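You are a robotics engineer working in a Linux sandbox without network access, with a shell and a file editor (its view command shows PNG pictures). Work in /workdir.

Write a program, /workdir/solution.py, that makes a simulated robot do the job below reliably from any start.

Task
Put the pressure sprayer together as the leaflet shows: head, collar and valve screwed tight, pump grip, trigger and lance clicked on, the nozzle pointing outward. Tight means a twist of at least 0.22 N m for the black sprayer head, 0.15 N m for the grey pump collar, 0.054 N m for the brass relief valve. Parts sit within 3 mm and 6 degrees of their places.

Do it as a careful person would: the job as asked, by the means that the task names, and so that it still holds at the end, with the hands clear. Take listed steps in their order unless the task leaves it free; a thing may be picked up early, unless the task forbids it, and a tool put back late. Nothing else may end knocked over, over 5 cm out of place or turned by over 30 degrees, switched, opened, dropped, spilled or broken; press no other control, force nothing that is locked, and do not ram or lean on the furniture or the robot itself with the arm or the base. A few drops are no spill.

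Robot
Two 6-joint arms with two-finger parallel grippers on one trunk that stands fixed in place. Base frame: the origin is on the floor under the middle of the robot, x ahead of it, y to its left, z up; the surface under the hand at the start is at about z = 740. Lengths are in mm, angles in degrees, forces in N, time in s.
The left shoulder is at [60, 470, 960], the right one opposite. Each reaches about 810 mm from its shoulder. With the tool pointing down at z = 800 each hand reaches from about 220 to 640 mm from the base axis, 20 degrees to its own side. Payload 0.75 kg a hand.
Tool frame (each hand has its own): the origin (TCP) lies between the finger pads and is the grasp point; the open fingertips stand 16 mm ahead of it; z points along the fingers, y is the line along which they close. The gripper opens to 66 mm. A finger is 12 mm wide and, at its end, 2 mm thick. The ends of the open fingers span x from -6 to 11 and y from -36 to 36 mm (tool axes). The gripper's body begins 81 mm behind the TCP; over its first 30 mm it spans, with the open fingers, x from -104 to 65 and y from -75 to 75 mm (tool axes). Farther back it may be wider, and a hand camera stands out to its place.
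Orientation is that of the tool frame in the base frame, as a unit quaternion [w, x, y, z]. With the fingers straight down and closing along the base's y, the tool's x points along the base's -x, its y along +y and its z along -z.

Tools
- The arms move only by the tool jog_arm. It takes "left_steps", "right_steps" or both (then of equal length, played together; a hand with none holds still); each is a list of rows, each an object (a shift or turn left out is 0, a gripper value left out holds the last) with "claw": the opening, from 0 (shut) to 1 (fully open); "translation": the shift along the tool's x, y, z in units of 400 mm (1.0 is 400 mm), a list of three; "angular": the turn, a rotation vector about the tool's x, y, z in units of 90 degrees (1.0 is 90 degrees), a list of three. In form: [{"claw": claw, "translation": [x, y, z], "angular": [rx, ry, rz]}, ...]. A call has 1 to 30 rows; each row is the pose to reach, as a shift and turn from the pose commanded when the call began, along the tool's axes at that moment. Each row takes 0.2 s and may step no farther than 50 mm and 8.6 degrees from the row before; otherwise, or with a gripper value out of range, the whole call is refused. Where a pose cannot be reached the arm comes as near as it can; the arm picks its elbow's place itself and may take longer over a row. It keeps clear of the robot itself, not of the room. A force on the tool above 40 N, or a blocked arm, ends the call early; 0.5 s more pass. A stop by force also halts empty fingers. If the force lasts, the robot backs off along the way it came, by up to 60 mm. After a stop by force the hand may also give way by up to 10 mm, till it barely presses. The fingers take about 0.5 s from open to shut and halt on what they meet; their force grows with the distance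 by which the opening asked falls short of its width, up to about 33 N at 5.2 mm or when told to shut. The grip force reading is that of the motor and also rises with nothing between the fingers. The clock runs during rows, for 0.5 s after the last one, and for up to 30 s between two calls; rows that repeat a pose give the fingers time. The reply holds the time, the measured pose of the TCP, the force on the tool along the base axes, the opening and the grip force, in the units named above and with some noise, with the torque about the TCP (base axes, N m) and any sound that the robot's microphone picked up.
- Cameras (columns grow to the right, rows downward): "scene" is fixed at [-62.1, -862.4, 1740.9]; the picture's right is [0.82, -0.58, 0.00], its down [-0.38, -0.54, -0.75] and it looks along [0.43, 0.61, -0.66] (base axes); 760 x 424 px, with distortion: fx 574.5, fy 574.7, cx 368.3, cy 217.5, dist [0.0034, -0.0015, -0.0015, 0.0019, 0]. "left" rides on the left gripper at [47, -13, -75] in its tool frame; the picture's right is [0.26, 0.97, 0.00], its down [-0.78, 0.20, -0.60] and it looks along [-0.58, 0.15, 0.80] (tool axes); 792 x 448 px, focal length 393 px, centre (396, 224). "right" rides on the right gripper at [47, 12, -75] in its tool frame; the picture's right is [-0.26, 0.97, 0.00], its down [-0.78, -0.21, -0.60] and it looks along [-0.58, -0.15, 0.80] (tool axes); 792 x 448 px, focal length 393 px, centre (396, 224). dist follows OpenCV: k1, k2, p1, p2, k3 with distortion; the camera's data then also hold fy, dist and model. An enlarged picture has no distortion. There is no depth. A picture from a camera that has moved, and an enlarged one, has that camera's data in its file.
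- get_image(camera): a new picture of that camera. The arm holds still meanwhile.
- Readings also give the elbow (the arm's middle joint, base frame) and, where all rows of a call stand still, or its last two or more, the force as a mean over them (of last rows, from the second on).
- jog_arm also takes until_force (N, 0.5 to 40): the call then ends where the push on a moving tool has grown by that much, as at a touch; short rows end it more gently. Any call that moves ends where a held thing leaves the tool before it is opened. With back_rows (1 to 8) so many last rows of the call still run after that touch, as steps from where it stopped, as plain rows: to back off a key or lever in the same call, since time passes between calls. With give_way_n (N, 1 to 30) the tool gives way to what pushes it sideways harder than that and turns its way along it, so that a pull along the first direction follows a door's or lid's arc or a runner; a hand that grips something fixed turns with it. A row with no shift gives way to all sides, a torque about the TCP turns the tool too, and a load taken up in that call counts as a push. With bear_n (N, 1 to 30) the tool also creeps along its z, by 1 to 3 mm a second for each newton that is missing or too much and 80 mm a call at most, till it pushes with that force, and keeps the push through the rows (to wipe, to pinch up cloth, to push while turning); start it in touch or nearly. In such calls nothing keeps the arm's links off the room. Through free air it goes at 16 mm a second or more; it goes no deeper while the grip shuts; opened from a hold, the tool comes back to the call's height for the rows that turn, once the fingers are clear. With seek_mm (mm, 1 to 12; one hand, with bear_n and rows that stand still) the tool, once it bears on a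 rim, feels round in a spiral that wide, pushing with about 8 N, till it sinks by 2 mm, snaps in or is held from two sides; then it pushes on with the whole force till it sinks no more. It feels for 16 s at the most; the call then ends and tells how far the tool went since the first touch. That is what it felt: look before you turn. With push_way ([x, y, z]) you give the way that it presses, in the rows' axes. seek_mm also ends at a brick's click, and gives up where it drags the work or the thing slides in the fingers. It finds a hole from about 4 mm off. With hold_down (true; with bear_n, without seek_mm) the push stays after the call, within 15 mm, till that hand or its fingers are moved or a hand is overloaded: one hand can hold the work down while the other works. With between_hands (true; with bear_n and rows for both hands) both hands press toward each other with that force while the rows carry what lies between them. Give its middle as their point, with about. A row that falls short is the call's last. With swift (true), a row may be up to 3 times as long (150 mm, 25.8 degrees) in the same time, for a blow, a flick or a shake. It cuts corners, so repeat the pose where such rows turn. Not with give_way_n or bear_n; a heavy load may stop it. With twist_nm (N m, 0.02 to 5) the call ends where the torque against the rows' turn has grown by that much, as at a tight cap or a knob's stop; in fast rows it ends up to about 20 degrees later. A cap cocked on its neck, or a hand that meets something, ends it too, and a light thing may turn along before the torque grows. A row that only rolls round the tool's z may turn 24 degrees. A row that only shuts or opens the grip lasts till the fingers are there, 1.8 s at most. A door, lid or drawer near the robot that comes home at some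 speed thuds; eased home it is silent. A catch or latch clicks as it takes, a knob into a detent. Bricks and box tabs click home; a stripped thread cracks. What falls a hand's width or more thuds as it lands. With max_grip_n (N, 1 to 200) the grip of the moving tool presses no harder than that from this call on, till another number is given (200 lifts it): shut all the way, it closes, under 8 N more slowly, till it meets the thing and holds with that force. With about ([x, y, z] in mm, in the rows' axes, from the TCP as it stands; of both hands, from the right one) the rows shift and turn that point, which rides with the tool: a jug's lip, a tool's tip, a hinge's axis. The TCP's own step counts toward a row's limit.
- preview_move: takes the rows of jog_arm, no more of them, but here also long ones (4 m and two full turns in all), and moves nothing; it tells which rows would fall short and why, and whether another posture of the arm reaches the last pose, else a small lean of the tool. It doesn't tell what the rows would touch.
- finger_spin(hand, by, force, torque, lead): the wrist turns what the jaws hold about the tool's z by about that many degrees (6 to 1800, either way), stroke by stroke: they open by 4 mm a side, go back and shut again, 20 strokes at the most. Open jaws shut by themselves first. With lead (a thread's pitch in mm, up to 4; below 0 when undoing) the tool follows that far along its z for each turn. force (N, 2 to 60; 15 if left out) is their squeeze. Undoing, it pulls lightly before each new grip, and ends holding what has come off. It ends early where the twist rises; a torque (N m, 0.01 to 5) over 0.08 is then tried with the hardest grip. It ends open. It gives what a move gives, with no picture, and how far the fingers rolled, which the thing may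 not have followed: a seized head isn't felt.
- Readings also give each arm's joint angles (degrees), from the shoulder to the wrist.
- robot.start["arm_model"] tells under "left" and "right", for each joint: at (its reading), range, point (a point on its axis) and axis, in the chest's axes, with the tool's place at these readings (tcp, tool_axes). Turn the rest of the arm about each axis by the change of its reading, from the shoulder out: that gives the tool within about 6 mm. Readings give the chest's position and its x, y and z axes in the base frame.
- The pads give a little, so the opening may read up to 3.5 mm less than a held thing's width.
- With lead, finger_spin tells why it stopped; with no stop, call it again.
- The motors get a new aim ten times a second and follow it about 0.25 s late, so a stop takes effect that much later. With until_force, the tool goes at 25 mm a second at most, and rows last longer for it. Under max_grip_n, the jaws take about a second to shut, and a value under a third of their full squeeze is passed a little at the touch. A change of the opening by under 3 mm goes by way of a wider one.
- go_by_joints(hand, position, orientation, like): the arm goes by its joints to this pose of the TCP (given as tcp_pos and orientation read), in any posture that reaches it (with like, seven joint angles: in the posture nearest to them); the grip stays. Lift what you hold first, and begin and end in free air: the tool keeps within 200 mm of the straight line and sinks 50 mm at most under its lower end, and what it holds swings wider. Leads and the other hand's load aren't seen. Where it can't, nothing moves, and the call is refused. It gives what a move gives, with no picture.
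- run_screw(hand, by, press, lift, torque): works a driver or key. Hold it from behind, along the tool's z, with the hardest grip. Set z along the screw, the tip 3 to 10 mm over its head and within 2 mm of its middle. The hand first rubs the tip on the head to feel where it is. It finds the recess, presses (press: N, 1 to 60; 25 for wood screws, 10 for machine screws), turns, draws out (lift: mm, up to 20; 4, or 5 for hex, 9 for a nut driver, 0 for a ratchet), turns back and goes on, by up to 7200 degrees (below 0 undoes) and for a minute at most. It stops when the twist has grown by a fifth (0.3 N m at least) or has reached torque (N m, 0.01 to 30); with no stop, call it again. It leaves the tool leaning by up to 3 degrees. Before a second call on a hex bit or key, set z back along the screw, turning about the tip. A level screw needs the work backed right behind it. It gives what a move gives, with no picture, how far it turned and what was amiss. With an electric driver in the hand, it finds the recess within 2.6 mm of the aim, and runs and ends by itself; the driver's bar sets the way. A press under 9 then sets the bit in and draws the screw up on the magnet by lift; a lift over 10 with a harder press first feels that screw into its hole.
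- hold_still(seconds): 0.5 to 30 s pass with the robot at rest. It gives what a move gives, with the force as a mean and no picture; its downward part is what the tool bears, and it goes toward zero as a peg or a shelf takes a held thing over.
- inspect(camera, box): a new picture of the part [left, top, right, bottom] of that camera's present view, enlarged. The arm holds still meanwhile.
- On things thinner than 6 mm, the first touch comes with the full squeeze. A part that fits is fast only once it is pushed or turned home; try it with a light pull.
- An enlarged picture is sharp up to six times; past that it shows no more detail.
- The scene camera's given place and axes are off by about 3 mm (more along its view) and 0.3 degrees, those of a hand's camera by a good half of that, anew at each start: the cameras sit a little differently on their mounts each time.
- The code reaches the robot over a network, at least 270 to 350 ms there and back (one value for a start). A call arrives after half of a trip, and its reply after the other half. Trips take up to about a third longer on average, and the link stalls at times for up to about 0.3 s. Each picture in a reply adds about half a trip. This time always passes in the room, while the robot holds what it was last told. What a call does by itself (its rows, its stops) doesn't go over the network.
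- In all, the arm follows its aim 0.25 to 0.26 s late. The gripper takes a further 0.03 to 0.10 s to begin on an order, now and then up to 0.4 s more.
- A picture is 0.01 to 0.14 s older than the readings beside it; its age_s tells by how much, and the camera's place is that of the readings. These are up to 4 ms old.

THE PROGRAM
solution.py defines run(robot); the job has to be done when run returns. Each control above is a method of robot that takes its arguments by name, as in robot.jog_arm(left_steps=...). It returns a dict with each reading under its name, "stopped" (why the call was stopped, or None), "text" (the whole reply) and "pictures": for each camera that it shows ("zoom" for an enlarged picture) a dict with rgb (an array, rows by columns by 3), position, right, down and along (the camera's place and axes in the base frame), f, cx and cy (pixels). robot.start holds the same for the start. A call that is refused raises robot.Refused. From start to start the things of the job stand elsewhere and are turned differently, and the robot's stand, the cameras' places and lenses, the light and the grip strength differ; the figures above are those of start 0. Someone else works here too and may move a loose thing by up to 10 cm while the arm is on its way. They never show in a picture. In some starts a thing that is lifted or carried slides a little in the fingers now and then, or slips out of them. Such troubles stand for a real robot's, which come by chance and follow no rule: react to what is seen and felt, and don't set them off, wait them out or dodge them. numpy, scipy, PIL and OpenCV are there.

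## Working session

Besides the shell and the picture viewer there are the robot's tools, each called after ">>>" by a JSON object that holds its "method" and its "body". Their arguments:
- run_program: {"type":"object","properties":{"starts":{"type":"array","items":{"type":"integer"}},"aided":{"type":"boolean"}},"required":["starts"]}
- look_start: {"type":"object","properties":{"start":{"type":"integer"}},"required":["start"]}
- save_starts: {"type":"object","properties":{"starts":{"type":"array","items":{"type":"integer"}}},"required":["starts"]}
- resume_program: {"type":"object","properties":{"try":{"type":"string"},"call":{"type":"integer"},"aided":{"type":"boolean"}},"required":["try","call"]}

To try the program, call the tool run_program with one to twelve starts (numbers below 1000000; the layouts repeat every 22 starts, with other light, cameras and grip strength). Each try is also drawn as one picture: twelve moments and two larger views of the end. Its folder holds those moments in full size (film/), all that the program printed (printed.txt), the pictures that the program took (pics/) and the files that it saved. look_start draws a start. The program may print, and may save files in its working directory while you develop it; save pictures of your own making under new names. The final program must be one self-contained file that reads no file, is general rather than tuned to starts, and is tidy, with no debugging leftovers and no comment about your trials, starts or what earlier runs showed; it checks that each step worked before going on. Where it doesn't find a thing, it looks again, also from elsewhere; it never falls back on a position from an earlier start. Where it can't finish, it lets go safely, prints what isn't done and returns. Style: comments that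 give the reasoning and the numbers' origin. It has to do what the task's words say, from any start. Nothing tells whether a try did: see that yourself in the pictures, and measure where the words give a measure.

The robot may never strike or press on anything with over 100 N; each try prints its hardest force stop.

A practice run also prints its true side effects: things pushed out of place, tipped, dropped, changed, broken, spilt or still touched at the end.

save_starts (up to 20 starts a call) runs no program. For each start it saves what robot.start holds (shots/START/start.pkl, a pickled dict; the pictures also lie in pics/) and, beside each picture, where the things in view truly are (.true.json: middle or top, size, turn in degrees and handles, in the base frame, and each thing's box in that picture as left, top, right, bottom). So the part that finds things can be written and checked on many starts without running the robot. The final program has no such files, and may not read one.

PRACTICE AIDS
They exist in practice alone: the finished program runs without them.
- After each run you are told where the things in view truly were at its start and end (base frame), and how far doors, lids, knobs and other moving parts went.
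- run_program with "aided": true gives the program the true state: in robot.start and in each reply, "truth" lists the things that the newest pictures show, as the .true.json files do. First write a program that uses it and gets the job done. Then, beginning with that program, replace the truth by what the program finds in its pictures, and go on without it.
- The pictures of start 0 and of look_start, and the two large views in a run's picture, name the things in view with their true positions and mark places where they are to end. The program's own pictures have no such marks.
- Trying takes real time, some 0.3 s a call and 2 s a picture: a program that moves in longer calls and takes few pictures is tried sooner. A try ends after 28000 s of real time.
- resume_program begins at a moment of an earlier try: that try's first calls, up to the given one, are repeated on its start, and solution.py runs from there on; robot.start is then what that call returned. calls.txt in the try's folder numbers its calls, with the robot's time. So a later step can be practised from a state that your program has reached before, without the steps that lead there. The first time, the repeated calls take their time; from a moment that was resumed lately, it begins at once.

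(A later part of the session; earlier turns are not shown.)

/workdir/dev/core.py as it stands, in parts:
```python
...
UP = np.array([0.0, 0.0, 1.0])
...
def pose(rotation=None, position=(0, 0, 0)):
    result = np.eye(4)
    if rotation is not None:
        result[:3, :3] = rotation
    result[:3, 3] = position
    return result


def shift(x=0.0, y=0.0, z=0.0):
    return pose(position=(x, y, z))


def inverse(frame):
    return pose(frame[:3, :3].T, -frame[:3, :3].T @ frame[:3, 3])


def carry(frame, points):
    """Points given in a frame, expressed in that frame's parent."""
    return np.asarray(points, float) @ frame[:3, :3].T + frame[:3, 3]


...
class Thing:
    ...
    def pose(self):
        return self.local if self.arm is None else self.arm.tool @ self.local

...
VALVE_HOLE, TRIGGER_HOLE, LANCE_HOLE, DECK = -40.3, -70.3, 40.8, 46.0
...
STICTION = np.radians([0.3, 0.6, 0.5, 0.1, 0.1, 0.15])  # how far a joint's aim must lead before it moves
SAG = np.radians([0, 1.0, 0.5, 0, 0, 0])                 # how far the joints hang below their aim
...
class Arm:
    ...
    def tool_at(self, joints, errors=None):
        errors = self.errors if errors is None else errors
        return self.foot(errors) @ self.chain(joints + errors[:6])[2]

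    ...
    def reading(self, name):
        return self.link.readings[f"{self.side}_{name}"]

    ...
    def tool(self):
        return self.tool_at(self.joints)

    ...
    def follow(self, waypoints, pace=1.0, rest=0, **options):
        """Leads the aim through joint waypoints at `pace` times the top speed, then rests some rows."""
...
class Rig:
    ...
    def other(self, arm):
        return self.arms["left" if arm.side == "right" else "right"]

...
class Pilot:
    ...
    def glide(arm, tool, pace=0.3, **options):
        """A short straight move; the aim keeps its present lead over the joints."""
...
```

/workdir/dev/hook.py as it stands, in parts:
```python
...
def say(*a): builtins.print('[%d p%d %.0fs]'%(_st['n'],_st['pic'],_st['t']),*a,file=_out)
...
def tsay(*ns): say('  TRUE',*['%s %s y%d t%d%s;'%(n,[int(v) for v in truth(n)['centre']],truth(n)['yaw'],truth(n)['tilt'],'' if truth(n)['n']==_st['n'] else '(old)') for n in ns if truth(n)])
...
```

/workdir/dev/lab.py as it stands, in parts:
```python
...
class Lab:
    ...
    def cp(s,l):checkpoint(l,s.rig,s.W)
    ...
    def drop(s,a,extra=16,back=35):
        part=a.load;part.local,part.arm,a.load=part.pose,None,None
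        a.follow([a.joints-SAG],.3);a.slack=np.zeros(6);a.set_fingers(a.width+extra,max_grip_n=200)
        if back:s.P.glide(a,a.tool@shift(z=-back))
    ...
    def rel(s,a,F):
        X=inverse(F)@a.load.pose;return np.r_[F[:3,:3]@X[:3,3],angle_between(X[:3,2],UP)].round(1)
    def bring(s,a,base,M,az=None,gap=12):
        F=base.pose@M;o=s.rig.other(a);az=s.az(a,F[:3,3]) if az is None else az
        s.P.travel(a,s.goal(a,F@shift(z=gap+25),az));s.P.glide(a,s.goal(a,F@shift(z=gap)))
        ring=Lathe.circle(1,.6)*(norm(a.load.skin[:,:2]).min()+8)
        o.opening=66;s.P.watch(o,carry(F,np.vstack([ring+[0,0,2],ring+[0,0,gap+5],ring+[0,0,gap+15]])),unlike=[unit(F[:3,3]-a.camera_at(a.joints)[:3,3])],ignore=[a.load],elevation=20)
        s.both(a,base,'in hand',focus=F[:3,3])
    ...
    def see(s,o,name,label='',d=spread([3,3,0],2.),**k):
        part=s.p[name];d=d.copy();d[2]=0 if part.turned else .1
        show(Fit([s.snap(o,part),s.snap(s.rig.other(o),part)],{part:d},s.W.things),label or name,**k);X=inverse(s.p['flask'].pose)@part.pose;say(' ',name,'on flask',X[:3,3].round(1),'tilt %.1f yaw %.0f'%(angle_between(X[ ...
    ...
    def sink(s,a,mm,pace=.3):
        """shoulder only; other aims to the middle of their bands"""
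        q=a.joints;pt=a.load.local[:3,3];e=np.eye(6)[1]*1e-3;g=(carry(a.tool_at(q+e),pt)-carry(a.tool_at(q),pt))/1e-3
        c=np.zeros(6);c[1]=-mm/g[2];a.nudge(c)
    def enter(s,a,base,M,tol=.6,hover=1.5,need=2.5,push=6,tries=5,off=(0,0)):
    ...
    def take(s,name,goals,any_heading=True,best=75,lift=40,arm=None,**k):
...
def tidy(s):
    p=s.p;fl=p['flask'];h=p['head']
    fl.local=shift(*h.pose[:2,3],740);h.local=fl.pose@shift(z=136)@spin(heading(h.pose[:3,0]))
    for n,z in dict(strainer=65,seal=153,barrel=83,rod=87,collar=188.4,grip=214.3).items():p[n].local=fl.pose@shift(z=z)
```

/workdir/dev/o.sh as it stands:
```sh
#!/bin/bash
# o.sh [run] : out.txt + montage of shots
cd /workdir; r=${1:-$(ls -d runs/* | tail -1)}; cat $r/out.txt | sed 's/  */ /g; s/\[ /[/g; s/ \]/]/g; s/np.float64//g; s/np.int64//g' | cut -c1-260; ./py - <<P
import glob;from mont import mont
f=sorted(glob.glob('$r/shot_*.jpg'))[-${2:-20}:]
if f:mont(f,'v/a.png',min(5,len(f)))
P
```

```bash
cd /workdir && dev/o.sh
```

```text
[583 p2 1101s] [0.72 0.72] [-39.99 0.01 37.12]
[592 p4 1116s] [0.72 0.71] [-40.05 0.15 37.09]
[596 p4 1123s] 0 13 9.6 [((0.43), 0.13), ((0.35), 0.1), ((0.46), 0.12)] [4.7, 8.4, 0.0]
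[596 p4 1123s] TRUE valve [305, -37, 925] y-148 t0; flask [345, -42, 815] y-5 t0; grip [344, -41, 970] y1 t0;
[598 p4 1125s] TRUE valve [305, -37, 925] y-148 t0; flask [345, -42, 815] y-5 t0;
[600 p6 1125s] [0.73 0.72] [-40.05 0.2 37.18]
[605 p6 1135s] press 3 [0.9, 1.2, 3.6] [-0.4 -0.3 -0.]
[608 p6 1140s] 3 13 9.6 [((0.64), 0.11), ((0.52), 0.15), ((0.55), 0.14)] [1.2, 1.8, 4.2]
[608 p6 1140s] TRUE valve [305, -37, 925] y-148 t0; flask [344, -42, 815] y-5 t0; grip [344, -41, 970] y0 t0;
[610 p6 1142s] TRUE valve [304, -37, 925] y-148 t0; flask [344, -42, 815] y-5 t0;
[610 p6 1142s] CHECKPOINT valve_tight call 610
[612 p8 1142s] [0.74 0.73] [-40.09 0.2 37.12]
[617 p8 1153s] press 5 [2.7, 4.4, 10.3] [-0.3 0.1 -0.]
[620 p8 1157s] 5 0 33.2 [((0.37), 0.17), ((0.55), 0.25), ((0.47), 0.13)] [-1.8, -5.6, 5.5]
[620 p8 1157s] TRUE valve [304, -37, 925] y-160 t0; flask [343, -44, 815] y-8 t0; grip [343, -44, 970] y-3 t0;
[622 p8 1160s] TRUE valve [304, -37, 925] y-159 t0; flask [343, -44, 815] y-8 t0;
[624 p10 1160s] [0.73 0.72] [-40.04 0.27 37.11]
[628 p10 1169s] press 9 [0.4, -1.7, 11.3] [-0.3 -0.4 0.1]
[631 p10 1173s] 9 0 32.9 [((0.53), 0.26), ((0.5), 0.15), ((0.58), 0.07)] [2.7, 2.0, 13.3]
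[631 p10 1173s] TRUE valve [303, -37, 925] y-162 t0; flask [342, -46, 815] y-11 t0; grip [342, -46, 970] y-5 t0;
[633 p10 1176s] TRUE valve [302, -38, 925] y-161 t0; flask [341, -46, 815] y-10 t0;
[635 p12 1176s] [0.73 0.72] [-40.14 0.32 37.2]
[638 p12 1184s] press 14 [-0.1, -1.8, 17.2] [-0.7 -0.4 -0.1]
[641 p12 1189s] 14 0 33.3 [((0.4), 0.18), ((0.32), 0.13), ((0.58), 0.15)] [1.1, 2.1, 14.2]
[641 p12 1189s] TRUE valve [301, -39, 925] y-161 t0; flask [341, -47, 815] y-9 t0; grip [340, -47, 970] y-4 t0;
[643 p12 1191s] TRUE valve [301, -39, 925] y-160 t0; flask [341, -47, 815] y-9 t0;
[645 p14 1191s] [0.73 0.71] [-40.19 0.31 37.21]
[649 p14 1201s] press 20 [3.3, 3.8, 22.5] [-1. -0.6 -0.4]
[652 p14 1206s] 20 0 32.7 [((0.63), 0.18), ((0.63), 0.16), ((0.77), 0.24)] [1.7, 1.3, 19.6]
[652 p14 1206s] TRUE valve [300, -39, 925] y-161 t0; flask [340, -47, 815] y-10 t0; grip [338, -47, 970] y-4 t0;
[654 p14 1209s] TRUE valve [299, -40, 925] y-160 t0; flask [339, -47, 815] y-9 t0;
[656 p16 1209s] fit valve valve q0.79 d[-1.4 -0.9 0.] r[0.1 0.1 -0.] sd[0.3 0.4 0.3] cam [0.5 0.1 0.2]
[656 p16 1209s] valve on flask [-41. 7.2 173.2] tilt 0.2 yaw -11
[656 p16 1209s] TRUE valve [299, -40, 925] y-160 t0; flask [339, -47, 815] y-9 t0;
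```

```bash
cd /workdir && cat >> dev/lab.py <<'E'
def push(s,a,F,pt=(0,0,10),q=None):
    q=a.joints if q is None else q;J=np.array([(carry(a.tool_at(q+e),pt)-carry(a.tool_at(q),pt))/1e-4/1000 for e in 1e-4*np.eye(6)]);tau=J@F
    d=np.radians(tau/[.75,4.6,4,1.3,.65,.5]);a.slack=np.clip(d,-STICTION,STICTION);a.follow([q-SAG+d+a.slack],.15,rest=2);say('   push',np.round(F,1),a.reading('force'),(carry(a.tool,pt)-carry(a.tool_at(q),pt)).round(1))
E
cat > dev/x7.py <<'E'
def run(robot):
    s=Lab(robot,('034_start23','valve_tight'));L,R,P,p=s.L,s.R,s.P,s.p;fl=p['flask'];h=p['head'];v=p['valve'];a=R;o=L
    P.glide(a,a.tool@shift(z=-50))
    M=shift(TRIGGER_HOLE,0,DECK);F=h.pose@M
    a,az=s.take('trigger',[F@shift(z=35),F@shift(z=-9)],best=75);o=s.rig.other(a)
    s.bring(a,h,M,az,gap=8);tsay('trigger');s.cp('trigger')
    assert s.enter(a,h,M,need=1.5,push=6,tries=3);F=h.pose@M;q=a.joints
    for f in (2,4,7,10,14):
        push(s,a,f*(-UP+.2*h.pose[:3,0]),q=q);say(s.rel(a,F));tsay('trigger','flask')
    s.drop(a,10);s.see(o,'trigger');s.see(o,'head');tidy(s);say((inverse(h.pose)@p['trigger'].pose)[:3,3]);s.cp('trigger_in')
    M=shift(LANCE_HOLE,0,DECK);F=h.pose@M
    a,az=s.take('lance',[F@shift(z=35),F@shift(z=-14)],False,best=60,lift=60);o=s.rig.other(a)
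    s.bring(a,h,M,az,gap=8);tsay('lance','head');s.cp('lance')
    assert s.enter(a,h,M,need=1.5,push=6,tries=3);F=h.pose@M
    for i in range(2):s.sink(a,3);say(s.rel(a,F))
    q=a.joints
    for f in (2,4,7,10,14):
        push(s,a,f*(-UP-.1*h.pose[:3,0]),q=q);say(s.rel(a,F));tsay('lance','flask')
    s.drop(a,10);s.see(o,'lance');s.see(o,'head');say(inverse(h.pose)@p['lance'].pose);s.cp('lance_in')
E
./build dev/lab.py dev/x7.py
```

```text
(no output)
```

>>> {"method": "resume_program", "body": {"try": "034_start23", "call": 610, "aided": true}}

```text
start 23: the program ran to its end; ended at 1294 s after 88 calls; force stops 0; side effects: none; picture: runs/035_start23/film.png
truly, at the start (base frame, mm): teal sprayer flask middle [486.0, 43.0, 824.0], turned -66.0 degrees; white strainer tube middle [512.0, 429.0, 797.0], turned 64.0 degrees; red neck seal middle [470.0, 270.0, 759.0], turned -90.0 degrees; brass pump barrel middle [590.0, 378.0, 808.0], turned 150.0 degrees; piston rod middle [470.0, -90.0, 820.0], turned -90.0 degrees; black sprayer head middle [617.0, 183.0, 780.0], turned 157.0 degrees; grey pump collar middle [386.0, 162.0, 754.0], turned 158.0 degrees; yellow pump grip middle [309.0, -132.0, 755.0], turned -14.0 degrees; brass relief valve middle [478.0, -359.0, 761.0], turned -57.0 degrees; red thumb trigger middle [657.0, -86.0, 760.0], turned -86.0 degrees; brass spray lance middle [580.0, -285.0, 789.0], turned -90.0 degrees; sprayer kit board middle [560.0, 40.0, 776.0], turned -90.0 degrees
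truly, at the end (base frame, mm): teal sprayer flask middle [342.0, -44.0, 815.0], turned -5.0 degrees; piston rod middle [341.0, -44.0, 898.0], turned -161.0 degrees; black sprayer head middle [324.0, -42.0, 907.0], turned -7.0 degrees; grey pump collar middle [342.0, -44.0, 937.0], turned -85.0 degrees; yellow pump grip middle [341.0, -44.0, 970.0], turned 1.0 degrees; brass relief valve middle [302.0, -39.0, 925.0], turned -148.0 degrees; red thumb trigger middle [273.0, -36.0, 924.0], turned -104.0 degrees; brass spray lance middle [408.0, -51.0, 945.0], turned -5.0 degrees; sprayer kit board middle [560.0, 40.0, 776.0], turned -90.0 degrees
```

```bash
cd /workdir && dev/o.sh
```

```text
[611 p0 1144s] TAKE trigger right 0.2s pitch 50 [33. 66. 43. -4. 32. 3.] [76. 11. 100. -40. 52. 70.]
[614 p1 1156s] fit pre trigger trigger q0.76 d[-0.7 -0.2 0.6] r[0. -0. -0.] sd[0.5 0.2 0.4] cam []
[619 p1 1164s] settled 2 [0.01 -0.66 -0.91]
[621 p1 1168s] width 19.2 force 33.3
[628 p3 1187s] fit in hand trigger q0.79 d[-0.6 -0.7 1.2] r[1.2 0.6 -0.] sd[0.3 0.2 0.2] head q0.73 d[-0.4 0.1 -0.] r[0. 0. -0.3] sd[0.3 0.1 0.2] cam [0.2 -1.1 0.6]
[628 p3 1187s] TRUE trigger [274, -34, 940] y-102 t1;
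[628 p3 1187s] CHECKPOINT trigger call 628
[639 p3 1202s] hover 11 [-0.2 -0.3 1.2 1.1]
[640 p3 1204s] sink [-0.9 0.3 0.2 1.3] F [-1.0, -5.2, -0.4]
[641 p3 1205s] sink [-0.7 0.8 -1.6 1.3] F [-0.8, -5.5, 1.8]
[642 p3 1206s] sink [-0.7 0.4 -4.3 1.5] F [-0.2, -4.2, 0.6]
[644 p5 1206s] fit entered? trigger q0.79 d[-0.2 -0.1 0.1] r[-0.5 0.1 -0.] sd[0.3 0.2 0.2] head q0.73 d[-0.8 -0.2 0.1] r[-0.1 -0.3 -0.3] sd[0.3 0.1 0.2] cam [0.1 -1.3 0.8]
[644 p5 1206s] seen [-0.1 0. -4.1 2.1]
[645 p5 1209s] push [0.4 -0.1 -2.] [-0.1, 0.6, -0.3] [-0.4 -1.5 -1.2]
[645 p5 1209s] [-0.7 -1.5 -5.2 2.6]
[645 p5 1209s] TRUE trigger [274, -33, 928] y-103 t2; flask [344, -41, 815] y-5 t0;
[646 p5 1210s] push [0.8 -0.1 -4.] [0.5, 2.8, 2.7] [-0.5 -2.4 -2.1]
[646 p5 1210s] [-0.9 -2.5 -6. 2.9]
[646 p5 1210s] TRUE trigger [274, -34, 927] y-103 t2; flask [343, -42, 815] y-4 t0;
[647 p5 1212s] < jog_arm heard: snap
[647 p5 1212s] push [1.4 -0.2 -7.] [-0.8, 1.1, 6.3] [-0.6 -3.5 -5.]
[647 p5 1212s] [-0.9 -3.7 -9. 3.]
[647 p5 1212s] TRUE trigger [274, -36, 924] y-103 t2; flask [343, -42, 815] y-3 t0;
[648 p5 1214s] push [2. -0.3 -10.] [-3.5, 1.9, 10.2] [-0.6 -3.6 -5.1]
[648 p5 1214s] [-0.9 -3.8 -9.1 3.]
[648 p5 1214s] TRUE trigger [274, -36, 924] y-102 t2; flask [343, -42, 815] y-3 t0;
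[649 p5 1215s] push [2.8 -0.4 -14.] [-5.0, 0.1, 11.8] [-0.5 -4. -5.2]
[649 p5 1215s] [-1. -4.2 -9.2 3.2]
[649 p5 1215s] TRUE trigger [273, -36, 924] y-102 t1; flask [343, -42, 815] y-3 t0;
[654 p7 1220s] fit trigger trigger q0.81 d[-0.8 0.6 0.] r[1.9 -1.5 0.] sd[0.4 0.4 0.2] cam [-0.3 0.9 -0.4]
[654 p7 1220s] trigger on flask [-72.3 5.6 172.7] tilt 0.7 yaw -7
[654 p7 1220s] TRUE trigger [273, -37, 924] y-102 t0; flask [343, -42, 815] y-3 t0;
[656 p9 1220s] fit head head q0.67 d[-1. 0.2 -0.6] r[0.5 0.3 3.] sd[0.1 0.2 0.2] cam [-0.3 0.9 -0.1]
[656 p9 1220s] head on flask [-2.1 1.4 135.5] tilt 0.5 yaw -4
[656 p9 1220s] TRUE head [325, -41, 907] y-4 t0; flask [343, -42, 815] y-3 t0;
[656 p9 1220s] [-70.34 -1.01 36.73]
[656 p9 1220s] CHECKPOINT trigger_in call 656
[656 p9 1220s] TAKE lance right 1.0s pitch 80 [25. 59. 46. -9. 80. 113.] [55. 35. 52. -8. 89. 56.]
[659 p10 1235s] fit pre lance lance q0.57 d[0.3 0.6 0.6] r[-0.1 -0.2 -0.6] sd[0.3 0.1 0.3] cam []
[661 p10 1239s] settled 0 [0.11 0.27 -0.14]
[663 p10 1242s] width 14.4 force 32.8
[669 p12 1257s] fit in hand lance q0.62 d[0.2 -1.1 0.1] r[0.4 0.6 0.2] sd[0.3 0.3 0.2] head q0.65 d[0.3 -0.8 -0.3] r[0.1 0.1 -0.6] sd[0.3 0.8 0.3] cam [-0.3 -0.3 -0.3]
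[669 p12 1257s] TRUE lance [410, -47, 969] y-4 t1; head [325, -41, 907] y-4 t0;
[669 p12 1257s] CHECKPOINT lance call 669
[679 p12 1271s] hover 10 [0.1 0. 2.6 0.3]
[680 p12 1272s] sink [-0.2 0. 1.1 0.2] F [1.3, 0.5, 2.2]
[681 p12 1273s] sink [-0.6 0.2 0.4 0.2] F [-0.1, 0.7, 2.0]
[682 p12 1275s] sink [-0.9 -1.9 -5.8 1.1] F [-2.5, -3.9, -0.5]
[684 p14 1275s] fit entered? lance q0.64 d[0.7 -0.2 -0.1] r[-0.7 0.3 -0.1] sd[0.4 0.4 0.2] head q0.64 d[-0. -0.1 0.2] r[0.1 0. -0.7] sd[0.4 0.7 0.3] cam [-0.1 -0.1 -0.4]
[684 p14 1275s] seen [-0.4 -1.7 -6. 1.9]
[685 p14 1277s] [0.1 -0.8 -7.2 1.7]
[686 p14 1278s] [0.6 -0.7 -8.6 1.7]
[687 p14 1280s] push [-0.2 0. -2.] [-0.4, -1.0, 1.5] [-1.1 -1. -0.9]
[687 p14 1280s] [-0.7 -1.7 -9.5 2.1]
[687 p14 1280s] TRUE lance [408, -48, 949] y-4 t2; flask [343, -43, 815] y-4 t0;
[688 p14 1282s] push [-0.4 0. -4.] [-0.7, -4.3, 1.6] [-1. -3. -4.9]
[688 p14 1282s] [-0.6 -4. -13.4 2.8]
[688 p14 1282s] TRUE lance [408, -50, 945] y-5 t2; flask [342, -44, 815] y-5 t0;
[689 p14 1283s] < jog_arm heard: snap
[689 p14 1283s] push [-0.7 0.1 -7.] [2.3, -1.8, 7.8] [-0.9 -3.2 -6.2]
[689 p14 1283s] [-0.6 -4.2 -14.7 2.8]
[689 p14 1283s] TRUE lance [408, -51, 945] y-5 t1; flask [342, -44, 815] y-5 t0;
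[690 p14 1285s] push [-1. 0.1 -10.] [6.7, 4.5, 12.7] [-0.9 -3.4 -6.3]
[690 p14 1285s] [-0.6 -4.4 -14.8 2.8]
[690 p14 1285s] TRUE lance [408, -51, 945] y-5 t0; flask [342, -44, 815] y-5 t0;
[691 p14 1286s] push [-1.4 0.1 -14.] [7.2, 4.9, 15.8] [-1. -3.5 -6.3]
[691 p14 1286s] [-0.7 -4.5 -14.8 2.8]
[691 p14 1286s] TRUE lance [408, -51, 945] y-5 t0; flask [342, -44, 815] y-5 t0;
[696 p16 1291s] fit lance lance q0.65 d[-0.6 0.1 1.2] r[1.5 -2.1 -0.1] sd[0.1 0.6 0.1] cam [0.1 0.4 -0.3]
[696 p16 1291s] lance on flask [41.1 -8.8 167.2] tilt 1.1 yaw -5
[696 p16 1291s] TRUE lance [408, -51, 945] y-5 t0; flask [342, -44, 815] y-5 t0;
[698 p18 1291s] fit head head q0.73 d[-0.1 -1.6 0.] r[-0.2 -0.1 -1.] sd[0.1 0.4 0.2] cam [-0. -0. -0.]
[698 p18 1291s] head on flask [-0.1 -3.3 136.] tilt 0.1 yaw -7
[698 p18 1291s] TRUE head [324, -42, 907] y-7 t0; flask [342, -44, 815] y-5 t0;
[698 p18 1291s] [[1. -0.03 -0.01 41.54]
 [0.03 1. 0.01 -0.85]
 [0.01 -0.01 1. 31.32]
 [0. 0. 0. 1.]]
[698 p18 1291s] CHECKPOINT lance_in call 698
```

View /workdir/v/a.png

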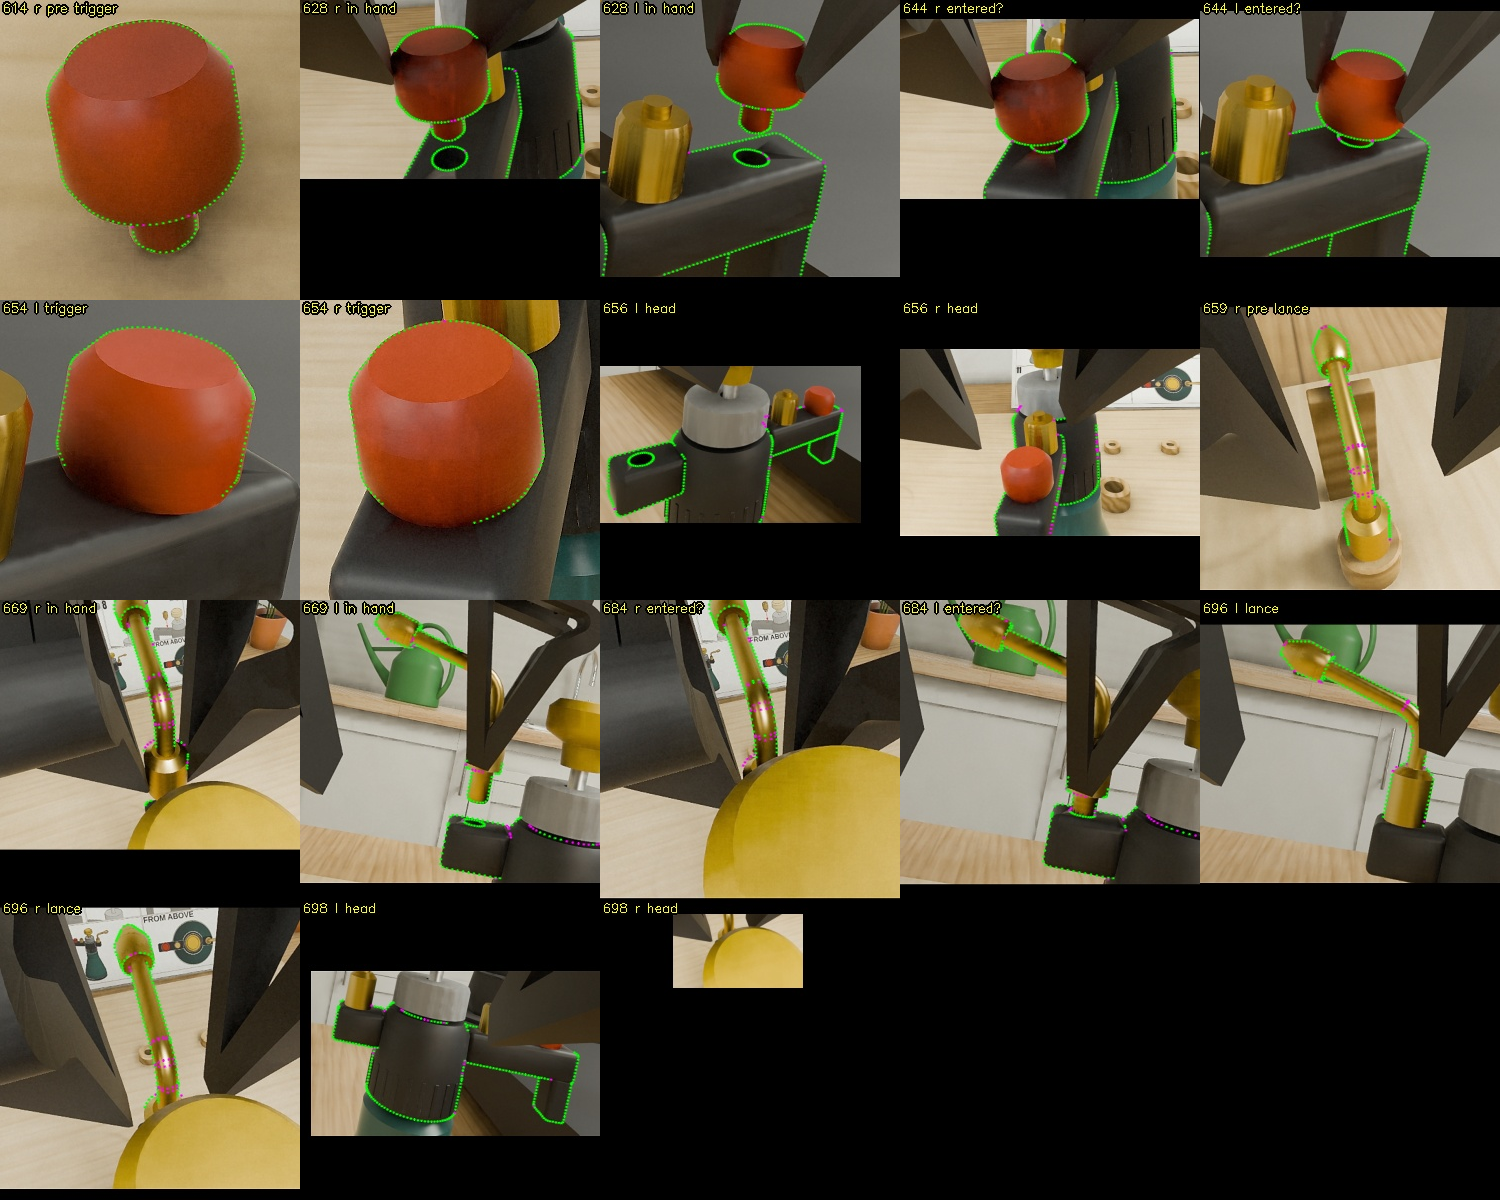

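```bash
cd /workdir; for r in 021 022 025 028 029; do echo "== $r"; sed -n '/^def run(robot)/,$p' runs/${r}_start23/solution.py; done; sed 's/  */ /g' runs/021_start23/out.txt | cut -c1-200 | tail -22;  sed 's/  */ /g' runs/022_start23/out.txt | cut -c1-170 | tail -36
```

```text
== 021
def run(robot):
    s=Lab(robot,('018_start23','strainer_in'));L,R,P,p=s.L,s.R,s.P,s.p;fl=p['flask'];se=p['seal'];st=p['strainer']
    s.pick(L,'seal',78,0,az=heading(s.W.board.pose[:3,0])-90,site=(2.1,4,13,-5,19.2),grip=12)
    M=shift(z=96);s.bring(L,st,M,gap=14);tsay('seal');s.cp('seal')
    F=st.pose@M;d=unit((se.pose[:3,3]-carry(L.tool,[5,0,13]))*[1,1,0]);say('d',d)
    def at(off,z,tilt=12):
        T=s.goal(L,F)@se.local;return pose(turn(np.cross(UP,d)*np.radians(tilt))@T[:3,:3],T[:3,3]+d*off+UP*z)@inverse(se.local)
    pt=se.local[:3,3]
    for off,z in ((3,7),(2.5,-.5),(-1,-1)):
        P.glide(L,at(off,z));n=_st['n'];L.settle(at(off,z),spread(3,1.),pt,6);say(_st['n']-n,s.rel(L,F),L.reading('force'))
        s.both(L,st,'hook',dp=spread([2,2,0],1.),focus=F[:3,3])
    s.drop(L,8);s.see(R,'seal',d=spread([6,6,0],np.array([1,1,5])),focus=F[:3,3],rad=40);s.cp('seal_in')
== 022
def run(robot):
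    s=Lab(robot,('021_start23','seal_in'));L,R,P,p=s.L,s.R,s.P,s.p;fl=p['flask'];se=p['seal'];st=p['strainer'];h=p['head']
    st.local=se.pose@shift(z=-88);P.park(R)
    s.pick(L,'head',65,site=(57.5,33,12,-4,0))
    M=shift(z=157);s.bring(L,fl,M,gap=10);tsay('head');s.cp('head');say(s.rig.link.call('hold_still',seconds=1)['left_mean force'])
    F=fl.pose@M
    if s.enter(L,fl,M,need=9,push=14,tries=2,off=(.5,.5)):
        for i in range(8):P.glide(L,s.goal(L,F@shift(z=s.rel(L,F)[2]-3.5)),.15);say(s.rel(L,F),L.reading('force'))
        s.both(L,fl,'down',focus=F[:3,3]);tsay('head','flask');s.cp('head_down')
        s.drop(L);s.see(R,'head');s.cp('head_on')
== 025
def run(robot):
    s=Lab(robot,('023_start23','head_on'));L,R,P,p=s.L,s.R,s.P,s.p;fl=p['flask'];h=p['head'];T=L.tool;s.snap(R,h)
    def rep():t=truth('head');f=truth('flask');say('q',round(np.degrees(L.joints[5]),1),'lead',s.lead(L),'M',L.reading('moment')[2],'F',L.reading('force')[2],(L.tool[:3,3]-T[:3,3]).round(1),'head',t['yaw'],t['foot_top_z'][0],t['tilt'],'flask',f['yaw'],f['centre'][:2])
    for k in range(7):
        s.roll(L,-150-np.degrees(L.joints[5]),23);L.set_fingers(0);s.press(L,12)
        if k==2:s.cp('stroke2')
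        try:s.roll(L,280,12,twist_nm=.15);rep()
        except Trouble:
            rep();break
        s.press(L,0);L.set_fingers(45)
    s.press(L,12)
    for i in range(14):s.roll(L,4,2);rep()
    s.press(L,0);L.set_fingers(45);P.glide(L,L.tool@shift(z=-40));s.reset(L);t=truth('head')
    h.local=shift(*fl.pose[:2,3],t['foot_top_z'][0])@spin(t['yaw']);s.see(R,'flask');s.see(R,'head');s.cp('head_tight')
== 028
def run(robot):
    s=Lab(robot,('027_start23','barrel_in'));L,R,P,p=s.L,s.R,s.P,s.p;fl=p['flask'];h=p['head'];b=p['barrel'];rod=p['rod'];c=p['collar']
    M=shift(z=118);F=b.pose@M
    a,az=s.take('rod',[F@shift(z=35),F@shift(z=-105)],best=60)
    s.bring(a,b,M,az,gap=10);tsay('rod');s.cp('rod');o=s.rig.other(a)
    shot(s.snap(o,rod,carry(rod.pose,[[0,0,0],[0,0,15]]),15),[rod],s.W.things,focus=carry(rod.pose,[0,0,5]),rad=18)
    assert s.enter(a,b,M,need=3,push=6);s.deep(a,b,M,108,step=40)
    s.drop(a);s.see(o,'rod',focus=F[:3,3],rad=35);s.cp('rod_in')
    M=shift(z=142);F=shift(*carry(rod.pose,[0,0,142]))
    a,az=s.take('collar',[F@shift(z=35),h.pose@shift(z=59)]);o=s.rig.other(a)
    s.bring(a,rod,inverse(rod.pose)@F,az,gap=10);tsay('collar');s.cp('collar')
== 029
def run(robot):
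    s=Lab(robot,('028_start23','collar'));L,R,P,p=s.L,s.R,s.P,s.p;fl=p['flask'];h=p['head'];b=p['barrel'];rod=p['rod'];c=p['collar']
    rod.local=shift(z=-4)@rod.local;a=L;o=R
    F=shift(*carry(rod.pose,[0,0,142]));s.both(a,rod,'x',focus=F[:3,3]);F=shift(*carry(rod.pose,[0,0,128]));M=inverse(rod.pose)@F
    assert s.enter(a,rod,M,need=3,push=6);s.deep(a,rod,M,12)
    F=h.pose@shift(z=62)
    for i in range(5):P.glide(L,s.goal(L,F@shift(z=s.rel(L,F)[2]-3.5)),.15);say(s.rel(L,F),L.reading('force'))
    s.both(L,h,'down',focus=F[:3,3]);tsay('collar','rod');s.drop(L);s.see(R,'collar');s.over(L,'collar',(9,42.4,8));s.cp('collar_on');T=L.tool;s.snap(R,h)
    def rep():t=truth('collar');f=truth('flask');say('q',round(np.degrees(L.joints[5]),1),'lead',s.lead(L),'M',L.reading('moment')[2],'F',L.reading('force')[2],(L.tool[:3,3]-T[:3,3]).round(1),'collar',t['yaw'],t['foot_top_z'][0],t['tilt'],'head',truth('head')['yaw'],'flask',f['yaw'],f['centre'][:2])
    done=0
    for k in range(5):
        s.roll(L,-150-np.degrees(L.joints[5]),23);L.set_fingers(0);s.press(L,12)
        for i in range(6):
            s.roll(L,50,12);rep();done+=s.lead(L)>1.2
            if done>1:break
        s.press(L,0);L.set_fingers(54)
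        if done>1:break
    P.glide(L,L.tool@shift(z=-40));t=truth('head');h.local=shift(*h.pose[:3,3])@spin(t['yaw']);c.local=shift(*c.pose[:2,3],truth('collar')['foot_top_z'][0]);s.see(R,'head');s.see(R,'collar');s.see(R,'rod');s.cp('collar_tight')
[109 p0 208s] PICK seal room 2.106134988958444
[111 p1 212s] fit pre seal seal q0.87 d[0.2 0.4 0.6] r[ 0. 0.1 -0. ] sd[0.1 0.1 0.3] cam []
[114 p1 218s] settled 0 [ 1.1 -0.12 -0.14]
[116 p1 221s] width 4.2 force 13.7
[117 p1 223s] lifted; width 4.2 F [0.4, 1.1, -5.6]
[122 p3 232s] fit in hand seal q0.87 d[ 1.1 -1.5 1.5] r[-0.4 0.7 -0. ] sd[0.1 0.1 0.2] strainer q0.58 d[-0.3 -0.3 0.3] r[-0.1 -0. -0. ] sd[0.2 0.2 0.2] cam [-0.5 0.6 0. ]
[122 p3 232s] TRUE seal [342, -11, 918] y-57 t1;
[122 p3 232s] CHECKPOINT seal call 122
[122 p3 232s] d [-0.84 -0.54 -0. ]
[125 p3 238s] 2 [-2.3 -2.2 6.6 11.3] [0.3, 2.5, -4.1]
[127 p5 238s] fit hook seal q0.89 d[0.1 0.1 0.2] r[ 0.1 -0.1 0. ] sd[0.1 0.1 0.2] strainer q0.58 d[ 0.1 0.4 -0.2] r[ 0.1 -0.1 0. ] sd[0.2 0.2 0.3] cam [-0.3 0.3 -0.4]
[132 p5 246s] 4 [-2.2 -2.2 -0.5 11.9] [0.4, 0.8, 2.3]
[134 p7 246s] fit hook seal q0.88 d[-0. -0.1 -0.2] r[-0.1 -0.1 0. ] sd[0.1 0.1 0.2] strainer q0.67 d[-0.3 -0.1 -0.2] r[-0. -0. -0.] sd[0.2 0.2 0.3] cam [-0.3 0.1 -0.1]
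[141 p7 256s] 6 [ 1.5 0.8 -0. 13.1] [-4.8, 7.3, 4.0]
[143 p9 256s] fit hook seal q0.87 d[-0.1 -0.2 -0.3] r[ 0. 0. -0.] sd[0.1 0.1 0.2] strainer q0.46 d[-0.2 2.8 -0.4] r[0.1 0.1 0. ] sd[0.3 0.2 0.3] cam [-0.3 0.3 -0. ]
[147 p11 261s] fit seal seal q0.84 d[-0.6 -0.2 -7.6] r[-0.8 13.3 -0. ] sd[0.3 0.2 0.2] cam [0.1 0.1 0.2]
[147 p11 261s] seal on flask [ 1.4 1.6 153.1] tilt 0.1 yaw 30
[147 p11 261s] TRUE seal [342, -9, 895] y-53 t0; flask [341, -10, 815] y-76 t0;
[147 p11 261s] CHECKPOINT seal_in call 147
[160 p3 293s] fit in hand head q0.69 d[0.4 1.1 0.1] r[-0.2 -0.3 0.5] sd[0.2 0.1 0.2] flask q0.63 d[0.3 0.6 0.2] r[-0. 0. -0.] sd[0.7 1. 0.7] cam [-0. 0.8 -0.5]
[160 p3 293s] TRUE head [350, -24, 938] y126 t1;
[160 p3 293s] CHECKPOINT head call 160
[161 p3 296s] [4.69, -7.23, -0.65]
[165 p3 301s] hover 4 [0.7 0.4 1.2 0.5]
[166 p3 302s] sink [ 1.8 -0.8 1.1 0.5] F [0.9, -1.5, 2.1]
[167 p3 304s] sink [ 2. -0.4 0.6 0.5] F [-2.2, 3.2, 1.9]
[168 p3 305s] sink [ 2.7 -1.4 0.1 0.6] F [0.7, -0.4, 4.4]
[169 p3 306s] sink [ 3.2 -1.8 -0.3 0.7] F [-1.1, 2.7, 5.3]
[170 p3 307s] sink [ 3.6 -2.3 -0.9 0.6] F [-3.3, 4.7, 5.3]
[171 p3 309s] sink [ 4.4 -3. -1.8 0.7] F [0.3, -1.5, 6.8]
[172 p3 310s] sink [ 2.9 -0.7 -5.9 0.6] F [-1.0, 2.4, 6.6]
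[174 p5 310s] fit entered? head q0.70 d[ 1.6 -0.2 -1.2] r[ 0.2 -4.2 1.1] sd[0.3 0.1 0.2] flask q0.61 d[-0. 0. -0.1] r[-0. 0. -0.] sd[0.6 0.7 0.6] cam [-0.1 0.6 -0.2]
[174 p5 310s] seen [ 0.4 2.1 -5.6 4.6]
[177 p7 313s] fit again head q0.68 d[-0.2 -0. 0.4] r[0.1 0.9 0.1] sd[0.3 0.1 0.2] flask q0.63 d[-0.1 0.2 -0. ] r[-0. 0. -0.] sd[0.8 1. 0.7] cam [ 0. 0.8 -0.2]
[182 p7 321s] hover 5 [0.9 0.6 2.5 0.8]
[183 p7 323s] sink [-0. 0.1 2. 0.8] F [-1.3, 3.9, -0.6]
[184 p7 324s] sink [-0.5 0. 0.5 0.9] F [-0.5, 3.6, -0.2]
[185 p7 325s] sink [-0.4 -0.5 0.5 0.9] F [0.9, -0.3, 2.7]
[186 p7 326s] sink [-0.7 0.8 -5.5 1.6] F [-2.1, 4.2, -0.2]
[187 p7 328s] sink [-0.5 0.2 -5.5 1.5] F [0.5, -1.5, 1.6]
[188 p7 329s] sink [ -1.5 1.8 -10.8 2.2] F [-2.6, 6.0, 1.0]
[190 p9 329s] fit entered? head q0.71 d[-0.8 -0.2 0.7] r[0. 2. 0.8] sd[0.2 0.1 0.2] flask q0.63 d[0. 0.3 0.3] r[ 0.1 -0.2 -0. ] sd[0.6 0.7 0.6] cam [ 0. 0.8 -0.2]
[190 p9 329s] seen [ -0.2 0.1 -11.1 0.4]
[191 p9 332s] [ 1.7 -2.1 -10.4 0.6] [1.0, -3.7, 4.3]
[192 p9 333s] [ 0.9 -1.6 -10.7 0.6] [-0.1, -0.1, 5.2]
[193 p9 334s] [ -0.1 -0.6 -11.1 0.2] [-1.5, 2.4, 5.8]
[194 p9 336s] [ 0.2 -1.1 -11. 0.3] [-0.8, 0.3, 7.9]
[195 p9 338s] [ 0.7 -2.1 -11. 0.7] [-1.8, 0.9, 9.8]
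[196 p9 339s] [ -0.5 -0.6 -11.3 0.2] [-3.0, 4.9, 8.6]
[197 p9 340s] [ -0.3 -1. -11.3 0.3] [-3.5, 5.6, 11.1]
[198 p9 342s] [ 0.4 -1.9 -11.2 0.6] [-4.5, 4.4, 14.6]
[200 p11 342s] fit down head q0.73 d[ 0.6 -0.5 -0.1] r[-0.1 -0.9 1.3] sd[0.3 0.1 0.2] flask q0.63 d[-0.3 -0.3 -0.6] r[ 0. -0. -0.] sd[0.8 1. 0.7] cam [ 0.1 0.6 -0.2]
[200 p11 342s] TRUE head [352, -25, 917] y129 t0; flask [340, -11, 815] y-74 t0;
[200 p11 342s] CHECKPOINT head_down call 200
[202 p11 347s] < jog_arm stopped in row 5 (left hand): the held thing left the tool; the commanded pose is now the measured one stopped in row 5 (left hand): the held thi
```

```bash
cd /workdir && dev/o.sh runs/021_start23 10 >/dev/null
```

```text
(no output)
```

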